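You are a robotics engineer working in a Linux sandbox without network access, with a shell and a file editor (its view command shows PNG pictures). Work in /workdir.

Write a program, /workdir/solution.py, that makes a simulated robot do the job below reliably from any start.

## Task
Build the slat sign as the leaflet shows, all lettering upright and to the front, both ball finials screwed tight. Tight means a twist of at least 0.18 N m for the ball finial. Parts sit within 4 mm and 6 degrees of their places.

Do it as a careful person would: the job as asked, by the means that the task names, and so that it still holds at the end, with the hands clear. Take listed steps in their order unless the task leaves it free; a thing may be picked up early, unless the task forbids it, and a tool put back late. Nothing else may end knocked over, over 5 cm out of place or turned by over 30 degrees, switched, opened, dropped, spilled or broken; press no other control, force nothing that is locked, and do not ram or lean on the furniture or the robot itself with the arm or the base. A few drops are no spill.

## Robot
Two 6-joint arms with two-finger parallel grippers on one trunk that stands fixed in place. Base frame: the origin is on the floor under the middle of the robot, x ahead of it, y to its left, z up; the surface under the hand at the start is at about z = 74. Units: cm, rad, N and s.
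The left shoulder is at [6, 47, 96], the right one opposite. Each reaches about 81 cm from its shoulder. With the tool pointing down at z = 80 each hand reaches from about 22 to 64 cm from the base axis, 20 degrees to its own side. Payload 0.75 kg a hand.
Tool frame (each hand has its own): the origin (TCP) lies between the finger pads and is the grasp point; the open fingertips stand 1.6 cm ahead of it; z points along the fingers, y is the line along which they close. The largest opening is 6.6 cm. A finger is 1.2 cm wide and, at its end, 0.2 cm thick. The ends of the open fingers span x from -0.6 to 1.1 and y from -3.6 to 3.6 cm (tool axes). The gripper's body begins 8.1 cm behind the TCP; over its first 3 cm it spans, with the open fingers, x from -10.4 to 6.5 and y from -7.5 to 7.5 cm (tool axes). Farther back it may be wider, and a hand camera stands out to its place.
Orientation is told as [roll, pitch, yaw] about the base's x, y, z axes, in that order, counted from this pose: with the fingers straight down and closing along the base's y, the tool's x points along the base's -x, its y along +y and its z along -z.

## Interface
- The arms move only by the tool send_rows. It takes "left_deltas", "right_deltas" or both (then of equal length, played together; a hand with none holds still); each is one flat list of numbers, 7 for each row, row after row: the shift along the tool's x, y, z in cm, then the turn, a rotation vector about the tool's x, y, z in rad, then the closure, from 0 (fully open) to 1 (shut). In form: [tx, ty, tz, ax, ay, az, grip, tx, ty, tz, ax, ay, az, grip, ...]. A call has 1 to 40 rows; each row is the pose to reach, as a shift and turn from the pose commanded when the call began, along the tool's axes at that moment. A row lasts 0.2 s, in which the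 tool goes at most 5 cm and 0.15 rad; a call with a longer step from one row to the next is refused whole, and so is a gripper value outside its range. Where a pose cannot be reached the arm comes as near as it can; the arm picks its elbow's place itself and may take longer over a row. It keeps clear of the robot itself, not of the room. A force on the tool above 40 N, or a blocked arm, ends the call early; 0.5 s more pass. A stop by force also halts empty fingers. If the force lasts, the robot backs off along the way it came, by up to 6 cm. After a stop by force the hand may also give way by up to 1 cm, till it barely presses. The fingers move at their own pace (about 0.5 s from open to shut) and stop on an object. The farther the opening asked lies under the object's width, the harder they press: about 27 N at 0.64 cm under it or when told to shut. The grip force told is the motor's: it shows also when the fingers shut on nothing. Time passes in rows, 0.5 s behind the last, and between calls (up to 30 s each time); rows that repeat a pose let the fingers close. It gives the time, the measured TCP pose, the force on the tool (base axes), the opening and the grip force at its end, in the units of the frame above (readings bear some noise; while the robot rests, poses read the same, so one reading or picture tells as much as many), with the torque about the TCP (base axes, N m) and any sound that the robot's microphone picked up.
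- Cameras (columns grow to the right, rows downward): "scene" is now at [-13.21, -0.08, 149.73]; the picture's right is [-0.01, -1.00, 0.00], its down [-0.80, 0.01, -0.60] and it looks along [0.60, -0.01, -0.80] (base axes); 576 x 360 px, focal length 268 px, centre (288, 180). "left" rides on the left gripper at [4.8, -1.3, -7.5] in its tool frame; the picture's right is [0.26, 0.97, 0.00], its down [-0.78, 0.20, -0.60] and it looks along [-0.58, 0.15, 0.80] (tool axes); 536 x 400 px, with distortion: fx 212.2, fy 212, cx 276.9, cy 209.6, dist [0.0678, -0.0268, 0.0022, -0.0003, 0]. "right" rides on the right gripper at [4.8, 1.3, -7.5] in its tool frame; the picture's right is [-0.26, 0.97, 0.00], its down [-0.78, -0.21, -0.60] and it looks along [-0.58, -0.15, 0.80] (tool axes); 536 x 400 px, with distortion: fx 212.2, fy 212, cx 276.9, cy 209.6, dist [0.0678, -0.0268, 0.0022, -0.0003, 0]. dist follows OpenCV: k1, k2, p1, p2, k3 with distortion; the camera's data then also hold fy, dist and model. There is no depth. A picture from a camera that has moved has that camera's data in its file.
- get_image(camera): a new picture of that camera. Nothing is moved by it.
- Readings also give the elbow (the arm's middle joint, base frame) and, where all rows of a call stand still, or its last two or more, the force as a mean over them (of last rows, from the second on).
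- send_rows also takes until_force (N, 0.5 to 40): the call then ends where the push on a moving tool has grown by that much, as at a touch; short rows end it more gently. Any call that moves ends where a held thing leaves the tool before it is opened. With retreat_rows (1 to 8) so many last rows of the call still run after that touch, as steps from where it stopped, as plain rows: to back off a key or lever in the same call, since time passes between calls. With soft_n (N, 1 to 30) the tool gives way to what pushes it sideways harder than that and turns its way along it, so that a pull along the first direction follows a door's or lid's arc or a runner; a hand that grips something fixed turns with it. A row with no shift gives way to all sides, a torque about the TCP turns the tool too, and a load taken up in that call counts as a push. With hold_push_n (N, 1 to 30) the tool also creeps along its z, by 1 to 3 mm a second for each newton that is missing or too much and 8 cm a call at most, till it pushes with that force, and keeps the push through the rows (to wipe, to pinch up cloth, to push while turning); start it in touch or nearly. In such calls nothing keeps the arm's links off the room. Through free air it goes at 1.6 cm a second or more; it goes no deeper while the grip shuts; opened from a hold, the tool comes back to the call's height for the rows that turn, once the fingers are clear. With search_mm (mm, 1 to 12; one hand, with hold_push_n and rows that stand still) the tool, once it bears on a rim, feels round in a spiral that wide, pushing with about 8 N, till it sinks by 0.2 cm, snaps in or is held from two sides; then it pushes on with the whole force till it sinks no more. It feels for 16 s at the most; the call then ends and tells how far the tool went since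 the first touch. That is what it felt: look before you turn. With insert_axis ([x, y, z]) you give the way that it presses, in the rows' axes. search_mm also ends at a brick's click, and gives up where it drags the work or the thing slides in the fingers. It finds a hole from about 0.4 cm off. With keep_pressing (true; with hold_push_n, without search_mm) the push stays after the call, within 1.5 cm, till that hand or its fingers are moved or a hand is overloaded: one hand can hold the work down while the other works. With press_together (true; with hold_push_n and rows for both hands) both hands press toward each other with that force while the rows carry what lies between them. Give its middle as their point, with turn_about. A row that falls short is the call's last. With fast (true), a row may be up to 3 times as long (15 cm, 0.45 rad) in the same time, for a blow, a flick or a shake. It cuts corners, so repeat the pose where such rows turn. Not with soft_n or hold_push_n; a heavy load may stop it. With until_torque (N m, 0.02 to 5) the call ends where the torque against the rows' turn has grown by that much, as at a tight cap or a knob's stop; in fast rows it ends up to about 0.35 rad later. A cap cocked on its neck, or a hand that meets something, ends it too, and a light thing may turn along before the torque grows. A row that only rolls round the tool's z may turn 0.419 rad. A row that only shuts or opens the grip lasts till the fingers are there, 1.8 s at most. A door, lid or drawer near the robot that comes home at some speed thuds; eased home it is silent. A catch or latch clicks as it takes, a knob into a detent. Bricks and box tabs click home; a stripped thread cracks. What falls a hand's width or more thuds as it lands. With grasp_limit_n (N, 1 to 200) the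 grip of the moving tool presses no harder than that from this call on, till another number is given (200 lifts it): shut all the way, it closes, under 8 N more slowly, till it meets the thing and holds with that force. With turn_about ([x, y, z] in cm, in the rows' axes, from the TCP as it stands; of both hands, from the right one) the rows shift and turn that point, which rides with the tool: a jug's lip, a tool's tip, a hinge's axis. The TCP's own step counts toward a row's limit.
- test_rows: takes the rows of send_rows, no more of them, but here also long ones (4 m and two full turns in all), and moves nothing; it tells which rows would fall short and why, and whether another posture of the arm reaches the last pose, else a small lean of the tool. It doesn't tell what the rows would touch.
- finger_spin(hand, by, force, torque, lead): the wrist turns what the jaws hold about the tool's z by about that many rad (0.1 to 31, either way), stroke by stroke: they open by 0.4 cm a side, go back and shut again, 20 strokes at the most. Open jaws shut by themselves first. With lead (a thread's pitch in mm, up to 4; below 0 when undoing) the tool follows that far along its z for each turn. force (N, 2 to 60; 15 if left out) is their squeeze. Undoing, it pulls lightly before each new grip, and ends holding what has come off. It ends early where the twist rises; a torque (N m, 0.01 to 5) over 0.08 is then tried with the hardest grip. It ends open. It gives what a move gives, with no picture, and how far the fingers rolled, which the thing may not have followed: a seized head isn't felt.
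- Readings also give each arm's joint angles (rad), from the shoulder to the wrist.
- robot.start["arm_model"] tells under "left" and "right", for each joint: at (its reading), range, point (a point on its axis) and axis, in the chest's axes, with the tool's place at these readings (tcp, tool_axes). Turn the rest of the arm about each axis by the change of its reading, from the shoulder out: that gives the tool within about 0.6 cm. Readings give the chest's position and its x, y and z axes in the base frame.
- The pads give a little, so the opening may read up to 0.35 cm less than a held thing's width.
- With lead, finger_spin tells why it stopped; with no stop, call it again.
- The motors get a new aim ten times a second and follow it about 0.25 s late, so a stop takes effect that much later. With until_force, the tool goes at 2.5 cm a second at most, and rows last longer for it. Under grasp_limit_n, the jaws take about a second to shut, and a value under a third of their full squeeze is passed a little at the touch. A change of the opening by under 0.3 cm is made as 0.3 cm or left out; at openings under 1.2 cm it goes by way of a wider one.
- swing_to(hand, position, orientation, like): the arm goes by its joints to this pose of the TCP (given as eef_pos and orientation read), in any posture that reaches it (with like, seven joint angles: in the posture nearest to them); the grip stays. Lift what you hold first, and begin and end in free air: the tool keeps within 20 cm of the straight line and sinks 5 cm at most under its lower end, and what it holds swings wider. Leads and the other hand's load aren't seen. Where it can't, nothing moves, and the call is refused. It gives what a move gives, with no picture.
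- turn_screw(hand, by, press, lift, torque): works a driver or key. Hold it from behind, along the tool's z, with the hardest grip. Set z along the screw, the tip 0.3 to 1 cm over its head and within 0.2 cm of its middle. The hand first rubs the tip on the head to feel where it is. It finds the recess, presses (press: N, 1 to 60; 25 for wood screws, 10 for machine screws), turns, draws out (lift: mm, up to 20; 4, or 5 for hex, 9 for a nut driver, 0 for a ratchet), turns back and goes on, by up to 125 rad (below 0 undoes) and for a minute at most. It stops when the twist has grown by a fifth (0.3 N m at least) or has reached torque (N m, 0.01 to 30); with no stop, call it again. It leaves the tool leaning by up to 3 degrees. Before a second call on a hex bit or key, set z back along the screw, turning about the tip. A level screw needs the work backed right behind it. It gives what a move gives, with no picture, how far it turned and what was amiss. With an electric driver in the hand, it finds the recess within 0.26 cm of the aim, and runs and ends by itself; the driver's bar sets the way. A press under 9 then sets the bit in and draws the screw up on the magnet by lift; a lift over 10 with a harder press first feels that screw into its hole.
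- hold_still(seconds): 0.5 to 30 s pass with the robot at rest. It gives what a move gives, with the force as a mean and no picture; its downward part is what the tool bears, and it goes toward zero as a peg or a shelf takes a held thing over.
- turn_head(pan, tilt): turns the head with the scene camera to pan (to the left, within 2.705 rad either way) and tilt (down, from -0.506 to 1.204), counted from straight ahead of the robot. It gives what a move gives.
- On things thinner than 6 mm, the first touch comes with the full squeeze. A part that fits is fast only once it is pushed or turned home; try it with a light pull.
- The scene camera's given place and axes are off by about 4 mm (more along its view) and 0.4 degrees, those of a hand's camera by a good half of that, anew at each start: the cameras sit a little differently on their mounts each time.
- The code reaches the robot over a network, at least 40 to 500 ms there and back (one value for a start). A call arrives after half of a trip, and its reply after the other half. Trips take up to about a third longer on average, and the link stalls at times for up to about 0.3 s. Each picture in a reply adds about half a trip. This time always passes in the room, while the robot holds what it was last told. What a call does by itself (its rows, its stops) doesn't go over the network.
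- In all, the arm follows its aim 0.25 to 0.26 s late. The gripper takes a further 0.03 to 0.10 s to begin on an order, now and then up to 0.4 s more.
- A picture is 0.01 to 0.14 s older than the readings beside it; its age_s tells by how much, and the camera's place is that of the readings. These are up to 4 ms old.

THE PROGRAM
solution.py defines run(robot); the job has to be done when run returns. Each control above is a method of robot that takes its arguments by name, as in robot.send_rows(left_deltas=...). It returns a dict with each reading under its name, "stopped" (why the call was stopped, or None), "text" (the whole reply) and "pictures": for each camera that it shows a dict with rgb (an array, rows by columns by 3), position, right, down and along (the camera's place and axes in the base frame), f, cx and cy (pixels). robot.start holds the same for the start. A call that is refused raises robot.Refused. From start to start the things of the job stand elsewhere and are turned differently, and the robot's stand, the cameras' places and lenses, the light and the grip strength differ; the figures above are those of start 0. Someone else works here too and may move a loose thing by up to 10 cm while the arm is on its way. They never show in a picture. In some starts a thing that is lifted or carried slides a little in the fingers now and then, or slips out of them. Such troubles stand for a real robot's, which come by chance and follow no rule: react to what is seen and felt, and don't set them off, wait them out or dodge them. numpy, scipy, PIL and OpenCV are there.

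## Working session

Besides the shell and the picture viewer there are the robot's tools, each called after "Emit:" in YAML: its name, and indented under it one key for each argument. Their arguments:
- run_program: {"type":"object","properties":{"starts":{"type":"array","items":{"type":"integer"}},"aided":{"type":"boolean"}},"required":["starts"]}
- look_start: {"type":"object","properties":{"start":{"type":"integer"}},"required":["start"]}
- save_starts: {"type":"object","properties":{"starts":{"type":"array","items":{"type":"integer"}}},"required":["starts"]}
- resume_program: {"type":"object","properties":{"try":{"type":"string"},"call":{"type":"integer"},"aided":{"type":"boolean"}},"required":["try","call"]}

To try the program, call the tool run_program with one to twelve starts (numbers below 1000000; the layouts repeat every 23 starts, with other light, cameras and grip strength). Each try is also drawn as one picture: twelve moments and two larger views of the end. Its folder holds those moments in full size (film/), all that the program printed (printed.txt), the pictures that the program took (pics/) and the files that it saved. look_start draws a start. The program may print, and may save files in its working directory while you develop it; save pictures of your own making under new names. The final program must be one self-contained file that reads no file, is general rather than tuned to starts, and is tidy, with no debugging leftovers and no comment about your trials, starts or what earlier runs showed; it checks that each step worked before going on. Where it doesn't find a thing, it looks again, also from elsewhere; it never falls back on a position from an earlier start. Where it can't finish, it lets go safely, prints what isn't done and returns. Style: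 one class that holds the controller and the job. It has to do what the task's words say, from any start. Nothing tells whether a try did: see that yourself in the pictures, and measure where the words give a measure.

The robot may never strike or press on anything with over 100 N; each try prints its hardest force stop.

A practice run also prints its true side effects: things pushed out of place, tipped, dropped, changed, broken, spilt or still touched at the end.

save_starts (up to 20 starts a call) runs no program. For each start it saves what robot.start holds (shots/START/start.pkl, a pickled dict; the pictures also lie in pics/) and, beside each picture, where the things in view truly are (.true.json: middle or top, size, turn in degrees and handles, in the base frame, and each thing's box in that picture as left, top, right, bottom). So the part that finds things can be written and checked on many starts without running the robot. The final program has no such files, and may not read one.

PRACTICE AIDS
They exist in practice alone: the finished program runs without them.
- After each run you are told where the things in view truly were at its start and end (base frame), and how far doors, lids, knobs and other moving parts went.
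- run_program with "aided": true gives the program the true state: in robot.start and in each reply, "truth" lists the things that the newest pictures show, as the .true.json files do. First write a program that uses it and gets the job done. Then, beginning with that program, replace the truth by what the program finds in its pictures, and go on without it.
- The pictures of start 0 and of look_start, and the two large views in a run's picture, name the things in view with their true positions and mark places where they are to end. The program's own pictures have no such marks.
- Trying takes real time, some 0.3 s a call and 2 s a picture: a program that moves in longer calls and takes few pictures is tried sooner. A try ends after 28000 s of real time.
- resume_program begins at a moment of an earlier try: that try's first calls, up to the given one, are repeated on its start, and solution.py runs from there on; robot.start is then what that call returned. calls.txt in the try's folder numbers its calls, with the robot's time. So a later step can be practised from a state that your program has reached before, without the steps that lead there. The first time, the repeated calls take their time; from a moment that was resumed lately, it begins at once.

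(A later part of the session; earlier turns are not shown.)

```bash
cd /workdir && wc -l src/*.py && diff -r src old/src_068 && echo same
```

```text
    72 src/00_head.py
   137 src/10_geo.py
   203 src/20_shapes.py
    68 src/25_holds.py
   251 src/30_vision.py
   207 src/40_frames.py
   288 src/45_look.py
   242 src/50_move.py
   111 src/55_find.py
   196 src/57_handle.py
   120 src/60_haul.py
   459 src/70_job.py
  2354 total
same
```

```bash
cd /workdir && cat src/45_look.py src/55_find.py
```

```text
    # -------------------------------------------------------------------------------- looking

    def read(self, reply):
        """Takes over the readings of a reply."""
        self.reply = reply
        for arm in self.arms:
            axes = Rotation.from_euler("xyz", reply[arm.name + "_orientation"]).as_matrix() @ DOWN
            tool = pose(reply[arm.name + "_eef_pos"], axes)
            if arm.lens is None:
                picture = reply["pictures"][arm.name]
                arm.lens = arm.mount.rest = inv(tool) @ camera_pose(picture)
                arm.view, arm.shoulder = view_of(picture, arm.camera), arm.base.rest
            arm.width = reply[arm.name + "_grip_width"]
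            arm.fingers[0].rest, arm.fingers[1].rest = shift(y=np.array([0.5, -0.5]) * arm.width)
            before, arm.q = arm.q, joints_for(arm.side, inv(arm.shoulder) @ tool)
            keep = np.exp(-length(arm.q - before) / 0.7)
            arm.hand.rest = untwist(keep * twist(arm.hand.rest))
            self.loosen(arm.hand, WOBBLE * np.sqrt(1 - keep ** 2), keep)
        self.refresh()

    def picture(self, arm=None):
        """A new view from a hand's camera, or else from the head's, once the arms are at rest."""
        name = arm.name if arm else "scene"
        self.read(self.robot.hold_still(seconds=0.5))
        picture = self.robot.get_image(camera=name)["pictures"][name]
        if arm:
            self.put(arm.camera, np.eye(4), [0.01] * 3 + [0.0006] * 3, arm.mount)
        else:
            self.head.rest = camera_pose(picture)
        self.refresh()
        return view_of(picture, arm.camera if arm else self.scene)

    def blockers(self, *but):
        return self.things(but=[self.table, self.surroundings, *but])

    def tint(self, view):
        """Gives a view its colours, taken against the bare table's as its camera has seen it."""
        if view.tints is None:
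            points = np.stack(grid(np.arange(20, 70, 1.5), np.arange(-50, 34, 1.5), TABLE), 1)
            pixels, shown = project(view, points)
            shown[shown] = ~hidden(view.camera.world[:3, 3], points[shown], self.obstacles()
                                   + self.left.body + self.right.body)
            view.camera.table.append(sample(view.image, pixels)[shown])
            logs = np.log((view.image + 8) / (np.median(np.concatenate(view.camera.table), 0) + 8))
            view.tints = np.float32(logs @ [[1 / 3, 1, 0], [1 / 3, -1, -1], [1 / 3, 0, 1]])

    def tints_at(self, view, frame, points):
        """The tints at those of these points of a frame that show; None if few do."""
        self.tint(view)
        points = apply(frame.world, points)
        pixels, shown = project(view, points)
        shown &= ~hidden(view.camera.world[:3, 3], points, self.blockers(frame))
        return sample(view.tints, pixels[shown]) if shown.sum() >= max(2, len(points) / 4) else None

    def motions(self, view, nodes):
        """The errors that bear on a view of these nodes, and how each node moves with them."""
        motions = np.array([self.motion(node) for node in nodes]) - self.motion(view.camera)
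        used = np.flatnonzero((np.abs(motions).max((0, 1)) > 1e-9) & (self.cov.diagonal() > 0))
        return used, motions[:, :, used]

    def guesses(self, view, nodes):
        """A few sets of errors that lay the nodes' edges near those in the picture."""
        marks = marks_of(view, nodes, self.blockers())
        if marks.weights.sum() < 3:
            return []
        used, motions = self.motions(view, nodes)
        pixels, rows = trace(view, marks)
        pick = np.searchsorted(np.cumsum(marks.weights), np.linspace(0.002, 0.998, 300)
                               * marks.weights.sum())
        variances, axes = np.linalg.eigh(self.cov[np.ix_(used, used)])
        scales = np.sqrt(variances.clip(1e-14))
        moves = rows[pick] @ motions[marks.owner[pick]] @ (axes * scales)
        ways = np.linalg.eigh(np.tensordot(moves, moves, ((0, 1), (0, 1))))[1][:, :-7:-1]
        mixes = best_mixes(view, pixels[pick], marks.normals[pick], moves @ ways)
        return [self.cov[:, used] @ (axes / scales) @ ways @ mix for mix in mixes]

    def fit(self, view, nodes, errors, radii=(4, 3, 2.5, 2, 1.5)):
        """Refines errors till the nodes' edges lie on the picture's. Nothing is taken over yet."""
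        self.refresh(errors)
        marks = marks_of(view, nodes, self.blockers())
        if not len(marks.owner):
            return None
        shown = marks.totals
        used, motions = self.motions(view, nodes)
        cov, motions = self.cov[np.ix_(used, used)], motions[marks.owner]
        for radius in radii:
            pixels, rows = trace(view, marks)
            rows = np.einsum("nk,nka,nam->nm", marks.normals, rows, motions, optimize=True)
            miss, strength = edges_near(view, pixels, marks, radius)
            goal = miss + rows @ errors[used]
            for _ in range(4):
                trust = marks.trust * strength / (1 + (miss / (0.45 * radius)) ** 2) ** 2
                gain = rows.T @ (rows * trust[:, None])
                pull = np.linalg.solve(np.eye(len(used)) + gain @ cov, rows.T @ (goal * trust))
                miss = goal - rows @ (cov @ pull)
            errors = self.cov[:, used] @ pull
            self.refresh(errors)
        agreed = np.bincount(marks.owner, marks.weights * strength * np.exp(-(miss / 0.9) ** 2),
                             len(nodes))
        surprise = pull @ cov @ pull
        return SimpleNamespace(errors=errors, used=used, gain=gain, pull=pull, surprise=surprise,
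                               shown=shown, shares=agreed / (shown + 2),
                               merit=(agreed.sum() - 0.15 * surprise) / (shown.sum() + 5))

    def best_fit(self, view, nodes):
        fits = [self.fit(view, nodes, errors) for errors in self.guesses(view, nodes)]
        self.refresh()
        return max(filter(None, fits), key=lambda fit: fit.merit, default=None)

    def in_hand(self, part):
        """Tells whether a held part, where it is taken to be, lies between the pads."""
        return gaps(apply(part.parent.parent.world, np.outer([0, 0.5, 1], TIP)), [part]).min() < 0.3

    def suspect(self, view, nodes, fit, frames, part=None):
        """Tries whether these (frame, sigma) are far off, and loosens them if that fits better.

        A part in a hand is sought by itself, and if it fits poorly, also turned between the pads.
        """
        cov, self.cov = self.cov, np.zeros_like(self.cov)
        for frame, sigma in frames:
            self.loosen(frame, sigma)
        extra, starts, fits = self.cov, [0 * fit.errors], [fit]
        if part:
            pivots = [0, -0.25, 0.25, -0.5, 0.5] if fit.shares[index(part, nodes)] < 0.55 else [0]
            starts = fit.errors + np.outer(pivots, np.eye(len(cov))[part.parent.slot[4]])
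        for start in starts:
            self.refresh(start)
            self.cov = extra if part else cov + extra
            guesses = self.guesses(view, [part] if part else nodes)
            self.cov = cov + extra
            for errors in guesses:
                other = self.fit(view, nodes, start + errors)
                if other and (not part or self.in_hand(part)):
                    fits.append(other)
        bold, self.cov = max(fits, key=lambda fit: fit.merit), cov
        clearly = np.maximum(fit.shares + np.maximum(4 / (fit.shown + 2), 0.07), 0.55)
        if bold.merit > fit.merit + 0.01 and (bold.shares > clearly).any():
            print('   suspect', [f.name for f, _ in frames], fit.shown.astype(int), fit.shares, bold.shares, [(bold.errors - fit.errors)[f.slot] for f, _ in frames]) #D
            self.cov[bold.used, bold.used] += (1.5 * extra.diagonal()[bold.used] * bold.pull) ** 2
            fit = self.fit(view, nodes, bold.errors, (2, 1.5)) or fit
        self.refresh()
        return fit

    def wary_fit(self, view, nodes):
        """The best fit, also if a part slid in a hand, a thing was nudged or an arm strayed."""
        fit = self.best_fit(view, nodes)
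        for arm in self.arms:
            if fit and among(arm.held, nodes) and fit.shares[index(arm.held, nodes)] < 0.85:
                fit = self.suspect(view, nodes, fit, [(arm.grasp, SLIDE + arm.hold.roll)], arm.held)
        if fit and (fit.shares[fit.shown > 20] < 0.75).any():
            roots = [node for node in self.parts + self.racks if node.parent is None
                     and any(among(node, lineage(other)) for other in nodes)]
            fit = self.suspect(view, nodes, fit, [(arm.hand, 3 * WOBBLE) for arm in self.arms]
                               + [(root, NUDGE) for root in roots])
        return fit

    def observe(self, view, nodes, search=True, least=0.42):
        """Corrects all frames by what a view shows of these nodes; returns those it confirms."""
        nodes = [node for node in nodes if among(node, self.things())]
        if not nodes:
            return []
        fit = self.wary_fit(view, nodes) if search else self.fit(view, nodes, 0 * self.cov[0])
        self.shares = fit and (round(float(fit.surprise)), fit.shares, fit.shown.astype(int)) #D
        if fit and fit.surprise < 60:
            nodes = [n for n, shown, share in zip(nodes, fit.shown, fit.shares)
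                     if shown > 3.5 and share > least]
            fit = nodes and self.fit(view, nodes, fit.errors, (2, 1.5))
            if fit:
                across = self.cov[:, fit.used]
                self.cov = self.cov - across @ np.linalg.solve(
                    np.eye(len(fit.used)) + fit.gain @ across[fit.used], fit.gain @ across.T)
                self.cov = (self.cov + self.cov.T) / 2
                self.refresh(fit.errors, commit=True)
                return nodes
        self.refresh()
        return []

    def attitudes(self, thing, fallen):
        """Yields the stances in which a thing is sought, each with a range of yaws."""
        for stance in thing.stances if fallen else thing.stances[:1]:
            if among(thing, self.finials) and abs(stance[2, 2]) > 0.99:
                yield stance, np.zeros(1)
            elif among(thing, self.racks) and thing.known:
                sectors = np.arange(-52.5, 53, 3).reshape(-1, 4) * DEG + yaw_of(thing.world)
                yield from ((stance, yaws) for yaws in sectors)
            elif stance[2, 2] > 0.99 or among(thing, self.slats):
                yield stance, np.arange(-90, 90, 3) * DEG + yaw_of(thing.world)
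            else:
                yield from ((stance, yaws) for yaws in np.arange(0, 360, 3).reshape(6, -1) * DEG)

    def is_remote(self, place):
        """Tells whether no hand could take a part at this place."""
        span = length((self.nearest(self.arms, place).base.world[:3, 3] - place)[:2])
        return span > REACH or gaps(place, [self.leaflet]) < 3

    def candidates(self, view, thing, reach, fallen):
        """Yields (match, pose, whether it lies on something) where a thing's colours show."""
        self.tint(view)
        members = [thing] + self.children(thing)
        middle = apply(thing.world, thing.shape.middle)[:2]
        area = (middle, (reach, reach)) if reach else ((52, -6), (32, 42))
        others, blockers = self.obstacles(self.surroundings, *members), self.blockers(*members)
        twins = [other for other in others if other.name == thing.name]
        for stance, yaws in self.attitudes(thing, fallen):
            probes = [(apply(inv(thing.world) @ member.world, point).round(2),
                       (colour,) if colour else member.colour, weight)
                      for member in members for point, colour, weight
                      in probes_of(member, stance if member is thing else np.eye(4))]
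            kept = 0
            for match, x, y, yaw in likely_places(view, probes, *area, yaws, blockers):
                place = upright(x, y, TABLE, yaw) @ stance
                points, radii = apply(place, thing.shape.balls[:, :3]), thing.shape.balls[:, 3]
                raised = (gaps(points, others) < radii / 2).any()
                taken = (gaps(points, twins) < 1).mean() > 0.7 if fallen else raised
                foreign = not reach and gaps(place[:3, 3], [self.surroundings]) < 0
                amiss = taken or foreign or (thing.holds and self.is_remote(place[:3, 3]))
                if match > (0.35 if fallen else 0.2) and kept < 3 and not amiss:
                    kept += 1
                    yield match, shift(z=0.7 * raised) @ place, raised

    def find(self, view, thing, reach=None, fallen=False):
        """Searches a view for a thing on the table: all over, or this far round its last place."""
        outlined = [member for member in [thing] + self.children(thing) if len(member.shape.edges)]
        before, cov, options = vars(thing).copy(), self.cov, []
        for match, place, raised in list(self.candidates(view, thing, reach, fallen)):
            self.cov = np.zeros_like(cov)
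            self.lay(thing, place, 0.9, raised)
            fit = self.best_fit(view, outlined)
            if fit and fit.shown.sum() > 8:
                self.refresh(fit.errors)
                options.append((match + fit.merit - 0.1 * raised, thing.world, raised))
                if fallen: print('   option', match, fit.merit, raised, twist(thing.world)) #D
        self.cov = cov.copy()
        if options:
            _, place, raised = max(options, key=lambda option: option[0])
            self.lay(thing, place, 4, raised)
            if self.observe(view, outlined, search=False):
                return True
        vars(thing).update(before)
        self.cov = cov
        self.refresh()
        return False

    def lay(self, thing, place, sigma, raised=False):
        """Takes a thing to rest near this place: on the table, or on whatever lies there."""
        if not raised:
            stance = thing.stances[(thing.stances[:, 2, :3] @ place[2, :3]).argmax()]
            floor = place @ inv(stance)
            place = upright(*floor[:2, 3], TABLE, yaw_of(floor)) @ stance
        self.put(thing, place, [0, 0, 0, 0.001, 0.0005, 0])
        spin = 0 if among(thing, self.finials) and place[2, 2] > 0.99 else sigma / 12
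        self.unsettle(thing, [sigma, sigma, 0.01 + 0.6 * raised, 0.1 * raised, 0.1 * raised, spin])
        thing.known = True
        self.refresh()

    def read_label(self, view):
        """Turns the foot's frame so that the label is at its front, if a long side shows well."""
        foot = self.foot
        sight = unit(apply(inv(foot.world), view.camera.world[:3, 3]) - 1.8 * Z)
        middle, ends = (
            self.tints_at(view, foot, np.stack(grid(xs, 4.3 * np.sign(sight[1]), [1.4, 2.2]), 1))
            for xs in (np.linspace(-6, 6, 13), [-10, -9, 9, 10]))
        if not self.label_seen and abs(sight[1]) > 0.3 and middle is not None and ends is not None:
            brighter = np.median(middle[:, 0]) - np.median(ends[:, 0])
            self.label_seen = not 0.15 < brighter < 0.35
            if self.label_seen and (brighter > 0.25) == (sight[1] > 0):
                self.hang(foot, None, foot.world @ turn(Z, np.pi))

    def name_colours(self, view, parts, colours):
        """Tells coloured parts apart, and lists them in the order of these colours."""
        points = [point for point, _, weight in parts[0].probes if weight > 0]
        tints = [self.tints_at(view, part, points) for part in parts]
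        if any(tint is None for tint in tints):
            return False
        matches = np.array([[likeness(tint, colour).mean() for tint in tints]
                            for colour in colours])
        rows, order = linear_sum_assignment(matches, maximize=True)
        if np.sort(matches[rows, order])[1] < 0.4:
            return False
        parts[:] = [parts[i] for i in order]
        for part, colour in zip(parts, colours):
            part.colour, part.name = (colour,), f"{colour} {part.name}"
        return True

    def look(self, arm, nodes):
        """Takes a picture with a hand's camera; returns those of these nodes that it confirms."""
        return self.observe(self.picture(arm), nodes)


    # ------------------------------------------------------------------------- finding things

    def free_arms(self):
        return [arm for arm in self.arms if not arm.held]

    def nearest(self, arms, place):
        return min(arms, key=lambda arm: length(arm.base.world[:3, 3] - place))

    def lookouts(self, stray):
        """Yields views of the whole work: the head's, then a few from each free hand."""
        yield self.picture()
        for arm in self.free_arms():
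            strays = stray * self.random.uniform(-1, 1, (len(LOOKOUTS), 5)) * (4, 6, 1, 20, 5)
            for x, y, z, heading, lean in LOOKOUTS + strays:
                tool = shift(x, y * arm.side, z) @ leaning(heading * arm.side * DEG, lean * DEG)
                if self.travel(arm, self.posture(arm, tool)):
                    yield self.picture(arm)
            self.park(arm)

    def survey(self):
        """Finds the kit from the head, then learns each arm's errors from what its camera sees."""
        for arm in self.arms:
            self.observe(arm.view, arm.fingers)
        for arm in self.arms:
            self.anchor(arm, inv(arm.shoulder) @ pose((24, 52 * arm.side, 107), DOWN))
        self.read(self.robot.turn_head(pan=0, tilt=0.85))
        things = [self.spacer_rack, self.slat_rack, self.foot, self.post_rack, self.star_rack,
                  self.leaflet, self.rail, *self.finials]
        for stray in (0, 1, 1.5):
            for view in self.lookouts(stray):
                if view.camera is self.scene or self.observe(view, self.parts):
                    self.take_stock(view, things)
            missing = [thing.name for thing in things if not thing.known]
            missing += [f"colour of each {parts[0].name}" for parts in (self.slats, self.stars)
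                        if len(parts[0].colour) > 1]
            if not missing:
                self.surroundings.shape = surroundings_shape(self.slat_rack.world[1, 3] + 11)
                return
        raise RuntimeError(f"the {', the '.join(missing)} could not be found")

    def take_stock(self, view, things):
        """Searches a view for what is missing. From afar, other things can pass for a finial."""
        for finial in self.finials:
            finial.known = finial.known and self.colour_match(view, finial) > 0.7
        for thing in things:
            if not thing.known:
                self.find(view, thing)
        if self.foot.known:
            self.read_label(view)
        for rack, parts, colours in ((self.slat_rack, self.slats, SLATS),
                                     (self.star_rack, self.stars, STARS)):
            if rack.known and len(parts[0].colour) > 1:
                self.name_colours(view, parts, colours)

    def views_round(self, place, distances=(22, 29)):
        """Yields views of a place from the nearest free hand, twice, and from the head."""
        heading, lean, spin, distance = grid(np.arange(0, 360, 30) * DEG, [0, 0.25, 0.5, 0.75],
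                                             np.arange(4) * np.pi / 2, distances)
        eyes = pose(place) @ leaning(heading, lean, spin) @ shift(z=-distance) @ turn(Y, 20 * DEG)
        arm = self.nearest(self.free_arms(), place)
        self.park(arm.other)
        postures = self.posture(arm, eyes @ pose(-arm.lens[:3, 3]))
        for _ in range(2):
            costs = 8 * lean + 0.1 * distance + 5 * self.random.random(len(lean))
            if any(self.travel(arm, postures[i])
                   for i in self.choose(arm, postures[:, None], costs, 2, 3, count=4)):
                self.grip(arm, OPEN)
                yield self.picture(arm)
        self.park(arm)
        yield self.picture()

    def kin(self, part):
        """The parts that stand on the same thing as this one."""
        return [other for other in self.parts if lineage(other)[-1] is lineage(part)[-1]]

    def colour_match(self, view, part):
        """How much of a part's place has its colour; 1 if there is nothing to go by."""
        points = [point * (1, 0, 1) - 0.25 * Z for point, _, weight in part.probes if weight > 0]
        tints = self.tints_at(view, part, points) if part.colour else None
        if tints is not None and likeness(tints, part.colour[0]).mean() < 0.7: print('   colour', part.name, likeness(tints, part.colour[0]).mean(), np.median(tints, 0)) #D
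        return 1 if tints is None else likeness(tints, part.colour[0]).mean()

    def shows(self, view, part, least=0.42):
        """Tells whether a view shows a part in its place, by its edges and its colour."""
        return (among(part, self.observe(view, self.kin(part), least=least))
                and self.colour_match(view, part) > 0.3)

    def spot(self, part):
        """Looks for a part in its place, and round there; tells whether it was found."""
        place = apply(part.world, part.shape.middle)
        if among(self.foot, lineage(part.parent)):
            if any(self.shows(view, part, 0.5) for view in self.views_round(place)):
                return True
        for view in self.views_round(place):
            in_stock = part.parent and (len(self.kin(part)) > 1 or not part.home)
            if in_stock and not self.observe(view, self.kin(part)):
                self.find(view, lineage(part)[-1], 12)
            if self.shows(view, part, 0.5) or self.find(view, part, 12, part is not self.foot):
                if part.world[2, 2] < 0.95:
                    place = apply(part.world, part.shape.middle)
                    self.find(next(self.views_round(place, (17, 23))), part, 3, True)
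                return True
        return False

    def seek(self, part):
        """Makes sure where a part is. If it is not near its last place, it is sought all over."""
        finds = (self.find(view, part, None, part is not self.foot) for view in self.lookouts(1))
        require(self.spot(part) or any(found and self.spot(part) for found in finds),
                f"the {part.name} is lost")
        print('#', self.robot.n(), 'sought', part.name, twist(part.world), part.parent and part.parent.name) #D
```

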